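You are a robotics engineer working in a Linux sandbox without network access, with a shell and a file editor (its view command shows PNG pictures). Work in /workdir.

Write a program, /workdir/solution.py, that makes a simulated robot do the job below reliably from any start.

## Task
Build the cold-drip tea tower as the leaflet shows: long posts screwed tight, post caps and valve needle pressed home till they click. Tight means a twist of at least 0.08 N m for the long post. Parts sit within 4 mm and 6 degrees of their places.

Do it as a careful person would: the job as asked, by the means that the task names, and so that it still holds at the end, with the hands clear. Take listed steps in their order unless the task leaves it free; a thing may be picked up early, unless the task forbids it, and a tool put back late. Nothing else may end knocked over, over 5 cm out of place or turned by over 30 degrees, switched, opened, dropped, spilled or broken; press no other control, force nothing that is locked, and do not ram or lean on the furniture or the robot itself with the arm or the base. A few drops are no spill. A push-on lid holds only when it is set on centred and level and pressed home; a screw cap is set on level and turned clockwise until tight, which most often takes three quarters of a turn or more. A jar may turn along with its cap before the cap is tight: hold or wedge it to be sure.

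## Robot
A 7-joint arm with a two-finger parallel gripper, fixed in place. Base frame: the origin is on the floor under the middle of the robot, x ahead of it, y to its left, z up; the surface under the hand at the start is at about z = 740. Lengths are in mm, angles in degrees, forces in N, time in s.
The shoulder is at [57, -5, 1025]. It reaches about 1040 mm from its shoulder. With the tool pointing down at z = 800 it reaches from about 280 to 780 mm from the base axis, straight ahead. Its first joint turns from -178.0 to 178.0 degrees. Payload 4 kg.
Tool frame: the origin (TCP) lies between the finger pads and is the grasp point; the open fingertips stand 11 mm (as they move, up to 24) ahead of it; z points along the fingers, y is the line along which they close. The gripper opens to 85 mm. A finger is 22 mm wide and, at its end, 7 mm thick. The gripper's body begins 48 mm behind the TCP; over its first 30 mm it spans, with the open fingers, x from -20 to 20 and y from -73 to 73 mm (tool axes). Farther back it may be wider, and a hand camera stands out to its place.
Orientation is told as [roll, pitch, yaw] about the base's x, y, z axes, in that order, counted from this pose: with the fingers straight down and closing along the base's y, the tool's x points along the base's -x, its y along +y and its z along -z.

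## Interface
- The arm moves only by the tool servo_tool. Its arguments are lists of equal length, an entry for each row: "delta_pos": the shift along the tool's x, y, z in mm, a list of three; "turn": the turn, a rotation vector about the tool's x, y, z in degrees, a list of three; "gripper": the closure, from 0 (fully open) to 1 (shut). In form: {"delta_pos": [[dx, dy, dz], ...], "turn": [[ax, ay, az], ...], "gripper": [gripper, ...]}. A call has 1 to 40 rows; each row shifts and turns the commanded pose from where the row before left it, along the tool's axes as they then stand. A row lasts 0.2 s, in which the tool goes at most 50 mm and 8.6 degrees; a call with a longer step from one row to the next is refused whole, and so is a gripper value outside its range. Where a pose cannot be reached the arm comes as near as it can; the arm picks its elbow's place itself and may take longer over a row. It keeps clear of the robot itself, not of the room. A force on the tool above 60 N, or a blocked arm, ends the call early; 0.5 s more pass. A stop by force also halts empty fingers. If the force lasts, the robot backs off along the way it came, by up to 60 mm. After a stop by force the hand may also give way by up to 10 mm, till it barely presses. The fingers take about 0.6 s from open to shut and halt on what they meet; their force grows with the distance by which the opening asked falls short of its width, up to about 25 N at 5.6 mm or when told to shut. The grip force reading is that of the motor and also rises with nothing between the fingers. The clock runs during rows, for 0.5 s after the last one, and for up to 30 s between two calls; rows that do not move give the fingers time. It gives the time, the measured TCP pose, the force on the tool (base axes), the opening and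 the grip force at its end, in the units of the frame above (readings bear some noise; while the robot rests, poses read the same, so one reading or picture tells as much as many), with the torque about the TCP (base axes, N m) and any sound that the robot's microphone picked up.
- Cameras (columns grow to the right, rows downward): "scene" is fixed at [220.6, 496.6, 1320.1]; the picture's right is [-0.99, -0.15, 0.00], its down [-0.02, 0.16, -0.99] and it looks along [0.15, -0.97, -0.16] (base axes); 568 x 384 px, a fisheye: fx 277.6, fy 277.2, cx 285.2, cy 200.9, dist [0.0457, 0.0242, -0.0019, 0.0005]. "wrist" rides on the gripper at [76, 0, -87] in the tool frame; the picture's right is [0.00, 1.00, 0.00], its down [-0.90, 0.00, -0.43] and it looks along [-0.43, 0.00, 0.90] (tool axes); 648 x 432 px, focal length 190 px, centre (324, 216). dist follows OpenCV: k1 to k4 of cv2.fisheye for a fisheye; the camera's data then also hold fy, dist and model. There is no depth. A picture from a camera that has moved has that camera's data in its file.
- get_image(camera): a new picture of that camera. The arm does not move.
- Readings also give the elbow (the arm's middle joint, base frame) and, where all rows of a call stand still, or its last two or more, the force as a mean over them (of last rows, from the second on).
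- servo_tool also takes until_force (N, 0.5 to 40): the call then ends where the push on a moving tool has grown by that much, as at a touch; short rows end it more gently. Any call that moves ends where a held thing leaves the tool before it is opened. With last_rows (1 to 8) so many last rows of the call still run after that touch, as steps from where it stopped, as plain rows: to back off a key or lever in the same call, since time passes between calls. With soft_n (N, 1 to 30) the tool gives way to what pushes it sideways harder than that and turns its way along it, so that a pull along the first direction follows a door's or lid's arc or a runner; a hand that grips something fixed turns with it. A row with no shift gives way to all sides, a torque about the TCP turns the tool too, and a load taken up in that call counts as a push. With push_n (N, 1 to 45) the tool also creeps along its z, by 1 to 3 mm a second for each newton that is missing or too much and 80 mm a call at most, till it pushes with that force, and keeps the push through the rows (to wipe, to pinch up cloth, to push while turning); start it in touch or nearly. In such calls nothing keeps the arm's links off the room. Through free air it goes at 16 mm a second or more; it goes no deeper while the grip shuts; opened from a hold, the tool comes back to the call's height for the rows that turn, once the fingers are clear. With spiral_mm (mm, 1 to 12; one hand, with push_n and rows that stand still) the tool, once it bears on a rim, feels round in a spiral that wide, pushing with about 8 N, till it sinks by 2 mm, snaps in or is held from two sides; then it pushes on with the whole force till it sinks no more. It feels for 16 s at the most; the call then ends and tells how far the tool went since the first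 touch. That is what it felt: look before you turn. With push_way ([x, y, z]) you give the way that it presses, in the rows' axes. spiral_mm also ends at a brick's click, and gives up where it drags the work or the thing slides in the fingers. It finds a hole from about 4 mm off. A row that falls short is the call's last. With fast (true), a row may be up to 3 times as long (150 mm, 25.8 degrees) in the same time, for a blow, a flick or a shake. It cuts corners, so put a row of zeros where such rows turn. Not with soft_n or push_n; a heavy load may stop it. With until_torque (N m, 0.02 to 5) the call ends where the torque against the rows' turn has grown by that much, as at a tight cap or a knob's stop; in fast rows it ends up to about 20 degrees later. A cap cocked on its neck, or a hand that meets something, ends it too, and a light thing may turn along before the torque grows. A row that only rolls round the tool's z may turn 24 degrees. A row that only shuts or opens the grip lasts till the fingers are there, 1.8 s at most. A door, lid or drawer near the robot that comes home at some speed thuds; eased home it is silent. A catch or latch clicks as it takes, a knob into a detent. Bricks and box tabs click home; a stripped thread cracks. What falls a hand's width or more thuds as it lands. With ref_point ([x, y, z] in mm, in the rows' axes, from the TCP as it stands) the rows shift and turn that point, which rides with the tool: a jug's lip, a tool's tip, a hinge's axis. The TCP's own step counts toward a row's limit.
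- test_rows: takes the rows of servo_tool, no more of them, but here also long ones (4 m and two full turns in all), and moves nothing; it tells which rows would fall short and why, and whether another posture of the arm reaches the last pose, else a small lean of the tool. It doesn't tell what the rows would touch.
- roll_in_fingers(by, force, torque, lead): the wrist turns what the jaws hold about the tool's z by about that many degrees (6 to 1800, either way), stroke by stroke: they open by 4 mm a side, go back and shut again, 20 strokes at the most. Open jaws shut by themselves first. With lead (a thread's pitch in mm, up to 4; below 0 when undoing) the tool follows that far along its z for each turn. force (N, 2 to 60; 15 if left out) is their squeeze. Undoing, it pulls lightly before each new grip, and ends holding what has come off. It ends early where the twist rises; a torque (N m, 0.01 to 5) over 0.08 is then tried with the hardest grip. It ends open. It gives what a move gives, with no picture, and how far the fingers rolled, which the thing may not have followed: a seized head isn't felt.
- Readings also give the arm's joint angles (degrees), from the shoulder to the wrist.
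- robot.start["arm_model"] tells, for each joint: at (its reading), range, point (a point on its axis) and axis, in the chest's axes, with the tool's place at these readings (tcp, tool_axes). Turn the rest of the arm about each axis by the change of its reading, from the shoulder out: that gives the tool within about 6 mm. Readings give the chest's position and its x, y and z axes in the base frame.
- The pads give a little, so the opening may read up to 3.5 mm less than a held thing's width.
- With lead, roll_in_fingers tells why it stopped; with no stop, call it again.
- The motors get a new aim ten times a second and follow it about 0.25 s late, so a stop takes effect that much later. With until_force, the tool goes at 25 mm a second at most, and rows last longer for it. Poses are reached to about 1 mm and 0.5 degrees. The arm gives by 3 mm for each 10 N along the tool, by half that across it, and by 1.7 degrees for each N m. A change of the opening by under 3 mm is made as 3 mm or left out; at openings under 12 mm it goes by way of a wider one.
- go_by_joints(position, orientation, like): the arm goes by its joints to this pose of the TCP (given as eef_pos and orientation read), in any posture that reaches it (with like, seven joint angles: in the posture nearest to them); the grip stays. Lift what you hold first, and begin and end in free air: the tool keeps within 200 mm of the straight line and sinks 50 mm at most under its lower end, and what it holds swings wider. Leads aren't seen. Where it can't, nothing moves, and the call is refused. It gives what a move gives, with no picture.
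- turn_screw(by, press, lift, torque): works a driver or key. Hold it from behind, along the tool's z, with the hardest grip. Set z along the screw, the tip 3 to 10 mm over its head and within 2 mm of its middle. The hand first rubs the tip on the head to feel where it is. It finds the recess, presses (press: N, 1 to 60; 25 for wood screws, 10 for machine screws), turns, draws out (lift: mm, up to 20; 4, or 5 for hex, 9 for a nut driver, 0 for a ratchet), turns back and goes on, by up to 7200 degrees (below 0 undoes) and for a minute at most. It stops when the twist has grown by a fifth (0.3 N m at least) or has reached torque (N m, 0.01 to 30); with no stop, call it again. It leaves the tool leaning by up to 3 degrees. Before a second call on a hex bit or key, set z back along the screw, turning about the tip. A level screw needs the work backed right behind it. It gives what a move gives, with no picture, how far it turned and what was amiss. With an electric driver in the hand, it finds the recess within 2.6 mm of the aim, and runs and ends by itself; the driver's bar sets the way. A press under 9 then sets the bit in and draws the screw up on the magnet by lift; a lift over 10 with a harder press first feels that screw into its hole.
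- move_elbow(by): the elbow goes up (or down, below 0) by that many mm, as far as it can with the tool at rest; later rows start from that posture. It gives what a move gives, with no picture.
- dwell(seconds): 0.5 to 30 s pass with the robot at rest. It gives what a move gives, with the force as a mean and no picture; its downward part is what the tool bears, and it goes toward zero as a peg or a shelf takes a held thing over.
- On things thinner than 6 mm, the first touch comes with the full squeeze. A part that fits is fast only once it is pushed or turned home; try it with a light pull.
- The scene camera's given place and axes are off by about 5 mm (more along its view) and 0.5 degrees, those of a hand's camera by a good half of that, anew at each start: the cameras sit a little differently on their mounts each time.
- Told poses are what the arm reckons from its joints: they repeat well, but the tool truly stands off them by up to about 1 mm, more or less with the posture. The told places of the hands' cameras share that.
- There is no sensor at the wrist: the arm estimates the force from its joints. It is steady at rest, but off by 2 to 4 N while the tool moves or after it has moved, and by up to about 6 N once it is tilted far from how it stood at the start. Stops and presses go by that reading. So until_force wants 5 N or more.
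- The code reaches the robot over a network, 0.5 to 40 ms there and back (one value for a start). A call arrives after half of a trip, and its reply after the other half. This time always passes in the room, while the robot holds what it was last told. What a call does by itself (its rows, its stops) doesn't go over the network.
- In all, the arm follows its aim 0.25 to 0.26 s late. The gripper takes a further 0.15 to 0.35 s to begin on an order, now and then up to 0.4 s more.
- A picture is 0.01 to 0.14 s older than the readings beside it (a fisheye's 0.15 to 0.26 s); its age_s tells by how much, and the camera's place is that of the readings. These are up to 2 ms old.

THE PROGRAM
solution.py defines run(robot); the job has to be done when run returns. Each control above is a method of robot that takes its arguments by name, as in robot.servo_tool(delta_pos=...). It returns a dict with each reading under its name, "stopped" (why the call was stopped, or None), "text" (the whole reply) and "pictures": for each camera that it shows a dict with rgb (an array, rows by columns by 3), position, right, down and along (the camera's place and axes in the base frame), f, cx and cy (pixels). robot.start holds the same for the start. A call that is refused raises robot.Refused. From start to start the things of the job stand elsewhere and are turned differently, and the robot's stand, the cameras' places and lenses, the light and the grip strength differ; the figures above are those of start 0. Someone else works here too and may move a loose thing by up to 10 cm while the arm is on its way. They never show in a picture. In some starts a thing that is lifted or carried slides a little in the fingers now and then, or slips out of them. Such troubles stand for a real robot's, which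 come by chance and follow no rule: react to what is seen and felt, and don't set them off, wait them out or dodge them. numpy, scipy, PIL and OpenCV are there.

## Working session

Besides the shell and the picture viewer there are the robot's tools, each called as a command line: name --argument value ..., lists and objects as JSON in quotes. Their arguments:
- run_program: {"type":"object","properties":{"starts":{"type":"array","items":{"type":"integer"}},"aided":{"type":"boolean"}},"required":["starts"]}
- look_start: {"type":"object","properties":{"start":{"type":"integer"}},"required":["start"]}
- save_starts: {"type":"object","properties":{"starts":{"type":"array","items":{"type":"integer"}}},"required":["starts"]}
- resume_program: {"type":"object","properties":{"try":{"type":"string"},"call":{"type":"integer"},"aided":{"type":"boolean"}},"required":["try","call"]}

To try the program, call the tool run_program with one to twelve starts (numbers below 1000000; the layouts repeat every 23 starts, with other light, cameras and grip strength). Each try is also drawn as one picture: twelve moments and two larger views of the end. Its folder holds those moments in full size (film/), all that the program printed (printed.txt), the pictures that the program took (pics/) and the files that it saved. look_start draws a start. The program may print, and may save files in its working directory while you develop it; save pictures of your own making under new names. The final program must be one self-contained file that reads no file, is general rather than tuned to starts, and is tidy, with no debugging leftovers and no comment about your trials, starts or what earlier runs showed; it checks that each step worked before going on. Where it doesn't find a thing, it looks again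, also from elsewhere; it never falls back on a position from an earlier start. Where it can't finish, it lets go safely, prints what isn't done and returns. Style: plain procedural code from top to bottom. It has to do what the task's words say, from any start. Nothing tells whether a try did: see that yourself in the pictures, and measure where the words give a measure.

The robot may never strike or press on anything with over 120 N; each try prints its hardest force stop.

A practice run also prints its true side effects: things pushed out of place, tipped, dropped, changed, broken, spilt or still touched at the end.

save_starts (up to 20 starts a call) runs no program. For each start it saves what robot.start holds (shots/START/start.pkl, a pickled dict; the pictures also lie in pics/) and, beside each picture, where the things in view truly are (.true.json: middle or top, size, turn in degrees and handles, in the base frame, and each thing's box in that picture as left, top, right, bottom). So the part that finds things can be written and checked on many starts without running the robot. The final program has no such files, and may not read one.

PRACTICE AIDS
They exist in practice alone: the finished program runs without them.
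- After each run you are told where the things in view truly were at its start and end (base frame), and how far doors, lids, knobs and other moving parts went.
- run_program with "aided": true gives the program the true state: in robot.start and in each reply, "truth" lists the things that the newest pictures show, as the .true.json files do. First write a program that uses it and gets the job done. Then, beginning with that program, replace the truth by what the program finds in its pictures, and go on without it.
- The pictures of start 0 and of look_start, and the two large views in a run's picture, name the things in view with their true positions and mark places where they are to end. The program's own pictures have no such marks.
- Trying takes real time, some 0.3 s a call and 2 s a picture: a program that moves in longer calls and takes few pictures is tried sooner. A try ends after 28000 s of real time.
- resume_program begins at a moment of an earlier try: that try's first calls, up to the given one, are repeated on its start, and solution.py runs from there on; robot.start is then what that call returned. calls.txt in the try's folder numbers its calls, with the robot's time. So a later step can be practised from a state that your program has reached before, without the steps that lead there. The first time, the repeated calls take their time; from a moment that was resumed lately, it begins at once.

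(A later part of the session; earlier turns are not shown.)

```bash
cd /workdir; cat src/g_work.py
```

```text
# ---------------------------------------------------------------- taking a part

def grip_on(part, way):
    return part.pose @ standing(0, 0, 0, way.spin) @ np.linalg.inv(way.hold)


def take_hold(part, way):
    """Comes down over the part, looking twice, and shuts the fingers on it."""
    def give_up(reason):
        set_opening(way.opening)
        move(shifted(grip_on(part, way), [0, 0, way.rise]), 10.0)
        forget(part)
        raise Trouble(reason)

    travel(shifted(grip_on(part, way), [0, 0, way.rise]), way.opening)
    view = look()
    before = part.pose  # dev
    pose, alike = settle([view], part.name, part.pose, 4, covers_of(part))
    gone = [thing for thing in gone_from(view, part.pose[:3, 3]) if thing is not part] + [part] * int(alike < 0.3)
    if gone:
        note('gone', [thing.name for thing in gone], alike)
        for thing in gone:
            forget(thing)
        raise Trouble(f'the {gone[0].name} is not where it was')
    part.pose = pose
    note('  hover', (pose - before)[:3, 3], alike)
    move(shifted(grip_on(part, way), [0, 0, way.rise - 8]))
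    if not follow(line_to(grip_on(part, way), 5.0), settle=1, until_force=9):
        if (state.tool - grip_on(part, way))[2, 3] > 2.5:
            give_up('the fingers met something')
        move_by([0, 0, 0.8])
        part.pose = pose = shifted(pose, [0, 0, (state.tool - grip_on(part, way))[2, 3]])
    on_side = 10 < lean_of(pose) < 170
    spread = [1.5, 1.5, 0, 0, 0, 1.5 if on_side or part.name == 'ring' else 0]
    pose, share = fit([look()], part.name, pose, spread, pose_of(state.tool[:3, 3]) if on_side else None, covers_of(part))
    note('  close', (pose - part.pose)[:3, 3], share, 'off', step_between(state.tool, grip_on(part, way), state.tool))
    if share < 0.22:
        give_up(f'the {part.name} is not where it was')
    part.pose = pose
    if abs(state.tool - grip_on(part, way))[:3, 3].max() > 0.7:
        move_by((grip_on(part, way) - state.tool)[:3, 3])
    tips = carried(state.tool, [[x, 0, finger_reach(0)] for x in (-11, 11)])[:, 2].min()
    if GRIPS[part.name][1] < 10 and tips < TABLE + 4.5:  # a thin rod holds only if the fingertips reach down to the table
        feel_to(shifted(state.tool, [0, 0, TABLE - 1.5 - tips]), 5, 0.5)
        note('  felt', tips - TABLE, state.reply['eef_pos'], state.reply['wrist_force'], bool(state.reply['stopped']))
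    set_opening(0)
    note('  width', state.opening)
    if not -4 < state.opening - GRIPS[part.name][1] < (6 if part.name == 'cap' else 2):
        give_up('the fingers missed the ' + part.name)
    found = np.linalg.inv(state.tool) @ part.pose @ standing(0, 0, 0, way.spin)
    pads = pose_of([0, 0, finger_reach(state.opening)])
    step = step_between(way.hold, found, pads) * [1, 0, 1, 0, 1, 0]  # the pads centre the part and set it straight
    state.held, state.in_hand = part, nudged(way.hold, step, pads)
    note('  in hand', step)


def measure_in_hand(view, jammed=False):
    """Finds how the held part sits between the pads; it may have slid down or swung there, or been pushed up in a jam."""
    name, expected = state.held.name, held_pose()
    pads = state.tool @ pose_of([0, 0, finger_reach(state.opening) - 4])
    ring = name == 'ring'
    down = -state.tool[2, :3] * [1, 0, 1]

    def doubt(steps):
        slide = steps[..., :3] @ down / max(down @ down, 0.1)
        swing = np.minimum(abs(steps[..., 4]) * (0.008 if jammed or lean_of(state.held.pose) > 15 else 0.03), 0.12 + 0.004 * abs(slide))
        aside = np.linalg.norm(steps[..., :3] - slide[..., None] * down, axis=-1)
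        return 0.012 * aside + 0.001 * abs(slide) + 0.03 * np.maximum(-slide - 1, 0) * (not jammed) + swing

    starts = []
    for slide in np.arange(-6 if jammed else 0, min(31, height_of(name) - GRIPS[name][0] * (lean_of(state.held.pose) < 15)), 6):
        steps = grid_steps({0: span(2, 1), 2: span(3, 0.5) + slide, 4: span(15, 0.75)})
        steps[:, :3] = steps[:, :1] * [1, 0, 0] + steps[:, 2:3] * down
        middle = nudged(np.eye(4), np.r_[slide * down, 0, 0, 0], pads)
        moves = moves_in(pads, steps)
        scores = outline_scores([view], name, middle @ expected, moves @ np.linalg.inv(middle)) - doubt(steps)
        starts.append((scores.max(), moves[scores.argmax()] @ expected))
    fits = [fit([view], name, expected, [0.4, 0.3 + ring, 0.4, 0.3 if ring else 0.15, 0.3, 0.7 if ring else 0], pads, windows=(2, 1.5, 1, 1))]
    fits += [fit([view], name, expected, [0.8, 0.4 + ring, 10, 0.7 if ring else 0.2, 2, 4 if ring else 0], pads, windows=(1.5, 1, 1), first=start)
             for _, start in sorted(starts, key=lambda pair: -pair[0])[:2]]
    merits = [share - doubt(step_between(expected, pose, pads)) - 0.05 * (k > 0) for k, (pose, share) in enumerate(fits)]
    pose, share = fits[int(np.argmax(merits))]
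    k = 1 + int(np.argmax(merits[1:]))  # dev
    note('  held', step_between(expected, fits[0][0], pads), fits[0][1], 'free', step_between(expected, fits[k][0], pads), fits[k][1])
    if np.argmax(merits): note('    SLID')  # dev
    state.in_hand = np.linalg.inv(state.tool) @ pose
    return share


# ---------------------------------------------------------------- setting a part in its seat

# The aims that are tried in turn, as shifts along and across the fingers and as turns.
ASIDES = [(0, 0, 0), (0, 0, 0), (1.2, 0, 0), (-1.2, 0, 0), (0, 1, 0), (0, -1, 0), (0, 0, 1), (0, 0, -1)]


def tower():
    return [thing for thing in state.things if thing.built]


def shift_tower(step, frame):
    for part in tower():
        part.pose = nudged(part.pose, step, frame)


def measure_tower(view, parts, height, spread=1.5, windows=(3, 2, 1.5, 1, 1)):
    """Corrects the tower's place and turn, as they appear at the height, by some of its parts. Tells whether they showed."""
    frame = pose_of([*state.base.pose[:2, 3], height])
    step, share = fit_together([view], [(part.name, part.pose) for part in parts], np.array([spread, spread, 0.8, 0.2, 0.2, 0.5]),
                               frame, covers_near(frame[:3, 3]), windows)
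    note('  tower', step, share)
    if share > 0.4:
        shift_tower(step * [1, 1, 0, 0, 0, 1], frame)
    return share > 0.4


def find_tower():
    """Looks for the base anew; what is built on it has gone along with it, and the posts tell its turn."""
    base = state.base
    for pictures in (lambda: look_round(base.pose[:3, 3]), sweep):
        views = pictures()
        for found in find_parts(views, {'base': 1}, area_round(base.pose[:3, 3], 260), least=0.3):
            note('tower found', P6(found.pose), P6(base.pose))
            shift_tower(np.r_[(found.pose - base.pose)[:2, 3], 0, 0, 0, 0], np.eye(4))
            marks = [('base marks', base.pose)] + [(part.name, part.pose) for part in tower() if part.name in ('long post', 'short post')]
            frame = pose_of(base.pose[:3, 3])
            shift_tower(max(grid_steps({5: span(60, 1.5)}), key=lambda step: sum(
                outline_scores(views, name, nudged(pose, step, frame), np.eye(4)[None])[0] for name, pose in marks)), frame)
            note('tower turned', P6(base.pose))
            return
    raise Trouble('the base is not in sight')


def planned_seat(step):
    x, y = (0, 0) if step.place is None else POST_PLACES[step.place]
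    base = state.base.pose
    return standing(*carried(base, [x, y, step.height]), yaw_of(base))


def bearer_of(step):
    return min((part for part in tower() if part.name == step.bearer), key=lambda part: np.linalg.norm((part.pose - planned_seat(step))[:3, 3]))


def seat_of(step):
    """Where the step's part is to end; a glass that bears it has some play."""
    seat, bearer = planned_seat(step), bearer_of(step)
    if bearer.name in GLASSES:
        seat[:2, 3] = bearer.pose[:2, 3]
    return seat


def measure_seat(view, step):
    """Measures the tower by the parts near the seat, then a ring's posts or a bearing glass alone. Tells whether it showed."""
    rim = seat_of(step)[:3, 3] + step.depth * UP
    parts = sorted(tower(), key=lambda part: distance_to(part, rim[None])[0])
    if not measure_tower(view, parts[:6] + [part for part in parts[6:] if part.name in ('base', 'ring')], rim[2]):
        return False
    bearer = bearer_of(step)
    if step.name == 'ring':
        measure_tower(view, [part for part in parts if part.name == step.bearer], rim[2], 0.6, (1.5, 1, 1))
    elif bearer.name in GLASSES:
        pose, share = fit([view], bearer.name, bearer.pose, [0.4, 0.4, 0, 0, 0, 0], covers=covers_of(bearer), windows=(1.5, 1, 1))
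        note('  bearer', (pose - bearer.pose)[:2, 3], share)
        if share > 0.35:
            bearer.pose = pose
    return True


def sight_seat(step, part, hold):
    """Measures a seat that the held part will hide: with the empty hand, from the very pose in which it will come back."""
    for _ in range(3):
        _, spin = plan_leave(step.name, seat_of(step), hold, step.over, obstacles_but(part))
        travel(seat_of(step) @ standing(0, 0, step.over, spin) @ np.linalg.inv(hold))
        if measure_seat(look(), step):
            return
        find_tower()
    raise Trouble('the tower cannot be measured')


def tool_for(seat, above=0.0):
    return shifted(seat, [0, 0, above]) @ np.linalg.inv(state.in_hand)


def turn_at(seat, over):
    """The held part's turn about its axis that leaves the hand most room at the seat."""
    merit, spin = plan_leave(state.held.name, seat, state.in_hand, over, obstacles_but(), margin=-1.5)
    if merit == -np.inf:
        raise Trouble(f'the hand has no room to set the {state.held.name} down')
    return standing(0, 0, 0, spin)


def lower(seat, depth):
    """Lowers the held part under a force guard, slowly where it passes the rim at the depth over its seat.

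    The aim is corrected on the way, by ever less, since each reading has its scatter. Tells how far short it stopped.
    """
    for above, step, gain in ((depth + 11, 4, 1), (depth + 7, 4, 0.5), (depth + 3, 4, 0.33), (depth - 4, 1, 0), (5, 2.5, 0), (-5, 1, 0)):
        foot = pose_of(held_pose()[:3, 3])
        way = step_between(held_pose(), shifted(seat, above * UP), foot) * [gain, gain, 1, gain, gain, gain]
        if way[2] < -1 and feel_to(nudged(state.tool, way, foot), 6, step):
            break
        if gain == 0.33: note('    at', above, step_between(tool_for(seat, above), state.tool, pose_of(held_pose()[:3, 3])))  # dev
    short = held_pose()[2, 3] - seat[2, 3]
    note('    short', short, (held_pose() - seat)[:2, 3], state.reply['wrist_force'], state.reply['torque'])
    return short


def line_up(step, turn, jammed):
    """Looks and moves till the held part hangs upright over its seat. Gives its turn about its axis."""
    for _ in range(5):
        view, before = look(), state.in_hand
        if measure_in_hand(view, jammed) < 0.2:
            raise Trouble(f'the {step.name} does not sit well in the fingers')
        found = step.hidden or measure_seat(view, step)
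        if not found:
            find_tower()
        if not found or abs(step_between(before, state.in_hand, before)).max() > 2:
            turn = turn_at(seat_of(step), step.over)
        goal = tool_for(seat_of(step) @ turn, step.over)
        off = abs(step_between(state.tool, goal, state.tool))
        if off[3:].max() > 20 or off[:3].max() > 25:
            travel(goal)
        elif off[3:].max() > 0.55 or off[:3].max() > 4:
            move(goal)
        if found and off[3:].max() < 1.5 and off[:3].max() < 4:
            return turn
    raise Trouble(f'the {step.name} cannot be lined up')


def set_in(step):
    """Brings the held part over its seat and lowers it in; where it meets the rim, it looks again and aims anew."""
    turn = turn_at(seat_of(step), step.over)
    travel(tool_for(seat_of(step) @ turn, step.over))
    for attempt, (x, y, yaw) in enumerate(ASIDES[:8 if step.name == 'ring' else 6]):
        turn = line_up(step, turn, attempt > 0)
        aim = shifted(seat_of(step) @ turn @ standing(0, 0, 0, yaw), turn_by([0, 0, yaw_of(state.tool)]) @ [x, y, 0])
        if -4 < lower(aim, step.depth) < step.left + 2:
            return
        move_by([0, 0, 4], 2.0)
        move_by([0, 0, seat_of(step)[2, 3] + step.over - held_pose()[2, 3]], 10.0)
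    raise Trouble(f'the {step.name} does not go into its seat')


def release():
    part = let_go_of()
    set_opening(max(GRIPS[part.name][1] + 8, state.opening + 6))
    return part


def draw_back(part):
    rise = rise_over(part.name, part.pose, np.linalg.inv(state.tool) @ part.pose)
    move_by([0, 0, 10], 5.0)
    move_by([0, 0, rise - 10])


def set_down(spot):
    """Puts the held part on the table or into the hole that it came from."""
    depth = 3 + (RACK_TOP - RACK_FLOOR) * (state.held.name in RACKED and lean_of(spot) < 15)
    spot = spot @ turn_at(spot, depth + 16)
    travel(tool_for(spot, depth + 16))
    measure_in_hand(look(), True)
    for x, y, _ in ASIDES[1:6] if depth > 3 else ASIDES[:1]:
        move(tool_for(spot, depth + 16), 5.0)
        short = lower(shifted(spot, [x, y, 0]), depth)
        if short < 12:
            break
    part = release()
    draw_back(part)
    part.pose = shifted(spot, (part.pose - spot)[:3, 3] * [1, 1, 0])
    if abs(short) > 3.5 or part.name == 'cap' or min(abs(lean_of(spot) - tilt) for tilt in (0, *RESTS[part.name])) > 1:
        forget(part)


def screw_tight():
    for _ in range(4):
        reply = take(state.robot.roll_in_fingers(by=1500, force=30, torque=0.15, lead=1.0))
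        note('  roll', reply['eef_pos'], reply['stopped'], reply['text'].split('\n')[-4:])
        state.closure = 1 - state.opening / 85
        if reply['stopped'] and 'torque asked' in reply['stopped']:
            return
    raise Trouble('the post does not get tight')


def press(way, force):
    """Pushes down by the way or up to the force, then takes the load off again."""
    feel_to(shifted(state.tool, [0, 0, -way]), force, 0.7)
    note('  pressed', state.reply['eef_pos'], state.reply['wrist_force'], state.clicks)
    for _ in range(3):
        if state.reply['wrist_force'][2] > 7:
            move_by([0, 0, 0.2 * state.reply['wrist_force'][2]], 3.0)
    note('  eased', state.reply['eef_pos'], state.reply['wrist_force'], state.clicks)


def press_with_fingertips(part, force):
    top = carried(part.pose, [0, 0, height_of(part.name)])
    set_opening(0)
    goal = pose_of(top + (finger_reach(0) + 12) * UP, facing(top, arm_terms(state.tool)[3]))
    travel(goal)
    if feel_to(shifted(state.tool, [0, 0, -22])):
        press(20, force)
    move_by([0, 0, 25], 8.0)


def check_seated(part, step):
    """Looks whether the part sits in its seat, in doubt from all sides; if so, it counts as built."""
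    left = part.pose = standing(*part.pose[:2, 3], seat_of(step)[2, 3], yaw_of(part.pose))
    spread = [0.8, 0.8, 0, 0, 0, float(part.name == 'ring')]
    for least in (0.45, 0.35):
        views = [look()] if least > 0.4 else look_round(middle_of(part.name, left))
        for view in views:
            measure_seat(view, step)
        starts = left, shifted(left, (seat_of(step) - left)[:3, 3])
        pose, share = max((fit(views, part.name, start, spread, covers=covers_of(part), windows=(2, 1.5, 1, 1)) for start in starts), key=lambda pair: pair[1])
        note('  seated', (pose - left)[:2, 3], share, 'off seat', (pose - seat_of(step))[:2, 3])
        if share > least and np.linalg.norm((pose - seat_of(step))[:2, 3]) < 3.8:
            part.pose, part.built = seat_of(step) if part.name in SNUG else pose, True
            return
    forget(part)
    raise Trouble(f'the {part.name} does not sit in its seat')
```

```bash
cd /workdir; cat src/h_run.py; cat dev/z_dev.py
```

```text
# ---------------------------------------------------------------- the job

def step_of(name, bearer, height, depth, over=0, left=0, place=None):
    """A step of the leaflet. The part's foot ends at the height over the table and passes its seat's rim
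    at the depth over that; over is how high it comes in, and left what remains to be screwed or pressed."""
    return SimpleNamespace(name=name, bearer=bearer, height=height, depth=depth, over=over or depth + 16, left=left, place=place,
                           hidden=name in ('ring', 'spreader', 'lid', *SPOUTED))


STEPS = ([step_of('long post', 'base', 24, 11, left=3, place=k) for k in range(3)]
         + [step_of('carafe', 'base', 24, 5), step_of('funnel', 'carafe', 95, 7), step_of('ring', 'long post', 158, 28),
            step_of('leaf glass', 'ring', 118.3, 45, over=75), step_of('filter', 'leaf glass', 133, 57),
            step_of('spreader', 'leaf glass', 183.3, 7, over=38)]
         + [step_of('short post', 'long post', 173, 13, place=k) for k in range(3)]
         + [step_of('ring', 'short post', 239, 25)]
         + [step_of('cap', 'short post', 254, 10, left=5, place=k) for k in range(3)]
         + [step_of('water glass', 'ring', 216, 29, over=66), step_of('needle', 'water glass', 219, 11, over=103, left=5),
            step_of('ice grid', 'water glass', 258, 79), step_of('lid', 'water glass', 303, 22, over=45)])


def lift_off(part, way):
    note('  way', AX(part.pose), 'merit', way.merit, 'open', way.opening, 'tilt', lean_of(DOWN4 @ way.hold), 'terms', arm_terms(grip_on(part, way)))
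    take_hold(part, way)
    move_by([0, 0, 12], 6.0)
    move_by([0, 0, way.rise - 12])
    if part.name in RACKED:
        measure_in_hand(look())


def free_spots(part, tilt):
    """Poses for the part at a tilt on open stretches of the table within easy reach, the roomiest first."""
    near, far, right, _ = state.area
    places = plane(np.arange(near + 40, far, 20.0), np.arange(right + 90, 480, 20.0), TABLE + 10).reshape(-1, 3)
    radius = np.linalg.norm((places - SHOULDER)[:, :2], axis=1)
    handy = (radius > 300) & (radius < 690) & (np.linalg.norm((places - state.base.pose[:3, 3])[:, :2], axis=1) > 170)
    places, radius, spots = places[handy], radius[handy], []
    for turn in range(0, 360, 30) if tilt else [0]:
        headings = np.radians(bearing(places.T) + turn)
        along = np.linspace(-0.5, 0.5, 5)[:, None, None] * height_of(part.name) * np.sin(np.radians(tilt))
        axes = places + along * np.c_[np.cos(headings), np.sin(headings), 0 * headings]
        gaps = [distance_to(thing, axes + z * UP) for thing in obstacles_but(part, state.fixtures[0]) for z in (0, 130)]
        gap = np.min(gaps + [axes[..., 0] - near], (0, 1)) - radius_of(part.name)
        merit = np.where(gap > 14, np.minimum(gap, 90) - 0.08 * abs(radius - 480) - 0.1 * abs(turn - 180), -np.inf)
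        for _ in range(5 if tilt else 14):
            k = merit.argmax()
            if merit[k] > -np.inf:
                spots.append((merit[k], resting(part.name, *places[k, :2], tilt, np.degrees(headings[k]) if tilt else yaw_of(part.pose))))
                merit[np.linalg.norm(places - places[k], axis=1) < 55] = -np.inf
    return [spot for _, spot in sorted(spots, key=lambda pair: -pair[0])]


def halts_of(part):
    """The tilts at which a part may be put down on its way. A disc that is left steeply on its edge tips upright."""
    if part.name in DISCS:
        return 0, 72
    if part.name in RACKED + SPOUTED and lean_of(part.pose) > 45:
        return [tilt for tilt in RESTS[part.name] if 0 < tilt < 110]
    return [tilt for tilt in RESTS[part.name] if tilt < 110]


def leads_on(name, spot, step, later):
    """Tells whether a part that is left at the spot can go on to its seat, or at least be stood up."""
    upright = resting(name, *middle_of(name, spot)[:2], 0, 0)
    onward = plan_carry(name, upright if name in DISCS else spot, planned_seat(step), step.over, later)
    if not onward and lean_of(spot) > 45 and name in ('filter', 'ice grid', 'carafe', 'cap'):
        onward = plan_carry(name, spot, upright, 20, later)
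    return bool(onward and onward.room > 8)


def put_aside(part, tilts, suits=lambda spot: True):
    """Moves a part to an open spot that suits, at one of the tilts. Tells whether it did."""
    takes, options = {}, []
    for spot in (spot for tilt in tilts for spot in free_spots(part, tilt)):
        way = plan_carry(part.name, part.pose, spot, 20, obstacles_but(part), takes)
        if way and suits(spot):
            options.append((way, spot))
            if way.merit > 6 or len(options) > 4:
                break
    if options:
        way, spot = max(options, key=lambda option: option[0].merit)
        note('ASIDE', part.name, AX(part.pose), AX(spot), lean_of(spot))
        lift_off(part, way)
        set_down(spot)
    return bool(options)


def put_ready(part, step, later):
    """Moves a part to where it can go on to its seat when the later things stand. Tells whether it did."""
    return put_aside(part, halts_of(part), lambda spot: leads_on(part.name, spot, step, later))


def bring_into_open(part):
    return put_aside(part, [min(RESTS[part.name], key=lambda tilt: abs(tilt - lean_of(part.pose)))])


def make_room_round(part):
    """Moves away the nearest loose neighbour of a part. Tells whether it did."""
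    points = carried(part.pose, shape_points(part.name))
    loose = [thing for thing in state.things if not thing.built and thing is not part and distance_to(thing, points).min() < 70]
    return any(bring_into_open(thing) for thing in sorted(loose, key=lambda thing: distance_to(thing, points).min()))


def clear_the_way():
    """Moves aside the loose parts that could not be taken to their seats when their turn comes."""
    ahead = STEPS[state.done:]
    for k, step in enumerate(ahead):
        if step.place in (None, 2) and step.name not in RACKED:
            for part in [thing for thing in state.things if thing.name == step.name and not thing.built]:
                later = [thing for thing in obstacles_but(part) if thing.name not in KIT or thing.built or thing.name in [s.name for s in ahead[k:]]]
                later += [SimpleNamespace(name=s.name, pose=planned_seat(s)) for s in ahead[:k]]
                way = plan_carry(part.name, part.pose, planned_seat(step), step.over, later)
                if (not way or way.room < 5) and put_ready(part, step, later) and missing():
                    return


def fetch(step):
    """Picks up the handiest part for the step; one that lies awkwardly is first put down in a better way."""
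    parts, options = [part for part in state.things if part.name == step.name and not part.built], []
    for part in sorted(parts, key=lambda part: lean_of(part.pose)):
        way = plan_carry(part.name, part.pose, seat_of(step), step.over, obstacles_but(part))
        if way:
            options.append((part, way))
            if way.merit > 12:
                break
    if options:
        part, way = max(options, key=lambda option: option[1].merit)
        if step.hidden:
            sight_seat(step, part, way.hold)
        lift_off(part, way)
    elif not any(put_ready(part, step, obstacles_but(part)) or bring_into_open(part) or make_room_round(part) for part in parts):
        for part in parts:
            forget(part)
        raise Trouble(f'the {step.name} is out of reach')


def put_back():
    """Sets the held part down where it was taken, or else on a free spot."""
    part = state.held
    measure_in_hand(look(), True)
    spots = [spot for tilt in halts_of(part) for spot in free_spots(part, tilt)]
    near_tower = np.linalg.norm((part.pose - state.base.pose)[:2, 3]) < 90
    for spot in [part.pose] * (not near_tower) + spots:
        if plan_leave(part.name, spot, state.in_hand, 30, obstacles_but(), margin=-1.5)[0] > -np.inf:
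            return set_down(spot)
    raise Trouble(f'there is no place to put the {part.name} down')


def screw_in(step):
    """Screws the held post tight; for that it has to be held by its shaft and from straight above."""
    part = state.held
    if lean_of(state.tool) < 178 or state.opening < 12:
        draw_back(release())
        part.pose = shifted(seat_of(step), [0, 0, step.left])
        way = plan_take(part.name, part.pose, hold_of(part.name, 0), obstacles_but(part))
        if way.merit == -np.inf:
            raise Trouble('the hand has no room to turn the post')
        take_hold(part, way)
    state.held, part.pose = None, seat_of(step)
    screw_tight()
    draw_back(part)


def press_home(part, clicks):
    """Presses the held cap or needle till one more click is heard, if need be with the fingertips."""
    press(16, 32)
    draw_back(release())
    for force in (36, 40):
        if state.clicks == clicks:
            press_with_fingertips(part, force)
    if state.clicks == clicks:
        raise Trouble(f'the {part.name} did not click')


def do_step(step):
    if state.held:
        put_back()
    for _ in range(4):
        if missing():
            find_again(step.name, seat_of(step))
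        if not state.held:
            clear_the_way()
        if not state.held and not missing():
            fetch(step)
    part, clicks = state.held, state.clicks
    if not part:
        raise Trouble(f'the {step.name} cannot be taken')
    set_in(step)
    if step.name == 'long post':
        screw_in(step)
    elif step.left:
        press_home(part, clicks)
    else:
        draw_back(release())
    check_seated(part, step)


def build(robot):
    for step in STEPS[state.done:]:
        checkpoint()  # dev
        note('STEP', state.done, step.name)
        for attempts_left in range(7, -1, -1):
            try:
                do_step(step)
                break
            except (Trouble, robot.Refused) as trouble:
                print('Trouble:', trouble)
                if not attempts_left or str(trouble).startswith('not found'):
                    raise
        state.done += 1


def stand_clear(robot):
    """Sets down whatever is still held, if need be right below, and lifts the hand clear of the work."""
    def lower_and_release():
        feel_to(shifted(state.tool, [0, 0, TABLE - state.tool[2, 3]]), 6, 5.0)
        draw_back(release())

    def lift_hand():
        terms = arm_terms(state.tool)
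        move(tools_from(raised(terms, max(terms[2] + 30, 1000)))[0])

    for action in (put_back, lower_and_release, lift_hand):
        try:
            if state.held or action is lift_hand:
                action()
        except (Trouble, robot.Refused) as trouble:
            print('Trouble:', trouble)


def run(robot):
    begin(robot)
    try:
        if not restore():  # dev
            straighten_arm()
            survey()
        build(robot)
    except (Trouble, robot.Refused) as trouble:
        print('Stopped:', trouble)
        print('Not done:', ', '.join(step.name for step in STEPS[state.done:]))
    stand_clear(robot)


import pickle, base64, zlib, time
np.set_printoptions(precision=2, suppress=True, linewidth=200)
DOWN4 = pose_of(rotation=DOWN)
CALLS = [0]
RESUME = None
def P6(p): return np.r_[p[:3,3],turn_of(p[:3,:3])]
def AX(p): return np.r_[p[:3,3],np.degrees(p[:2,2])]
def note(*a):
    with open('log.txt', 'a') as f: _print('[%d]' % CALLS[0], *[round(float(x), 2) if isinstance(x, (float, np.floating)) else x for x in a], file=f)
_print = print
def print(*a):
    note('PRINT', *a); _print(*a)
def heard(reply):
    if reply is getattr(state, 'last_heard', None): return
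    state.last_heard = reply
    for l in reply.get('text', '').split('\n'):
        if 'sound' in l or 'heard' in l or 'click' in l or 'thud' in l: note('    SOUND', l[:200])
    if reply.get('stopped') and 'as much as was asked' not in reply['stopped']: note('    STOP', reply['stopped'][:200])
class Counting:
    def __init__(s, r): s.r = r; s.start = r.start; s.Refused = r.Refused
    def __getattr__(s, n):
        f = getattr(s.r, n)
        def g(**k):
            CALLS[0] += 1
            forced = n == 'servo_tool' and sabotage(k)
            q = f(**k)
            if forced: q = dict(q, stopped='FORCED: the held thing left the tool')
            if n != 'get_image':
                with open('moves.txt', 'a') as m: _print(CALLS[0], n, len(k.get('turn', ())), q['time_s'], q['eef_pos'], q['orientation'], 'J', q['joint angles'], 'E', q['elbow'], 'F', q['wrist_force'], q['gripper_width'], q['stopped'],
                                                         [l for l in q['text'].split('\n') if 'short' in l or 'reach' in l], file=m)
            if 'truth' in q: TRUTH.append((CALLS[0], q['truth']))
            return q
        return g
TRUTH = []
DROP_RATE, DROP_SALT, DROP_STEPS = 0.0, 0, None
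SAB = dict(step=-1, wait=None, count=0)
def sabotage(k):
    if not state.held or state.closure < 1 or 'until_force' in k: SAB['count'] = 0; return False
    if SAB['step'] != state.done:
        rng = np.random.default_rng([int(state.base.pose[0, 3] // 7), state.done, DROP_SALT])
        armed = rng.random() < DROP_RATE and (DROP_STEPS is None or state.done in DROP_STEPS)
        SAB.update(step=state.done, wait=(2 if rng.random() < .92 else 3) if armed else None, rng=rng)
    SAB['count'] += 1
    n = len(k['gripper'])
    if SAB['wait'] is None or SAB['count'] < SAB['wait'] or n < 4: return False
    row = min(n - 2, SAB['rng'].integers(2, 6)) if SAB['wait'] == 2 else SAB['rng'].integers(1, max(2, n - 4))
    SAB['wait'] = None
    for key in ('delta_pos', 'turn'): k[key] = k[key][:row + 2] + [[0, 0, 0]] * 2
    k['gripper'] = [1.0 if i < row - 1 else max(0, 1 - (GRIPS[state.held.name][1] + 6) / 85) for i in range(len(k['turn']))]
    return True
RECORDS = []
def record(guess, views):
    RECORDS.append(dict(name=guess.name, at=pose_of(middle_of(guess.name, guess.pose)), guess=guess, views=[(v.told, v.told_f, v.centre, v.opening) for v in views], call=CALLS[0],
                        things=pickle.loads(pickle.dumps(state.things)), fixtures=list(state.fixtures), truth=[]))
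    pickle.dump((RECORDS, state.mount, state.table_hue, state.area), open('drops.pkl', 'wb'))
    note('  guess', guess.name, middle_of(guess.name, guess.pose).round(), round(lean_of(guess.pose)), guess.likeness)
def checkpoint():
    d = {k: v for k, v in vars(state).items() if k not in ('robot', 'reply', 'options', 'last_heard', 'tool', 'opening', 'first_views')}
    pickle.dump((CALLS[0], d), open('ck_%02d.pkl' % state.done, 'wb'))
def restore():
    if RESUME is None: return False
    CALLS[0], d = pickle.loads(zlib.decompress(base64.b64decode(RESUME)))
    vars(state).update(d)
    return True
_run = run
def run(robot):
    t = time.process_time()
    try: _run(Counting(robot))
    finally:
        if TRUTH: pickle.dump(TRUTH, open('truth.pkl', 'wb'))
        print('END done', state.done, 'cpu %.0f' % (time.process_time() - t), 'time', state.reply['time_s'])
```

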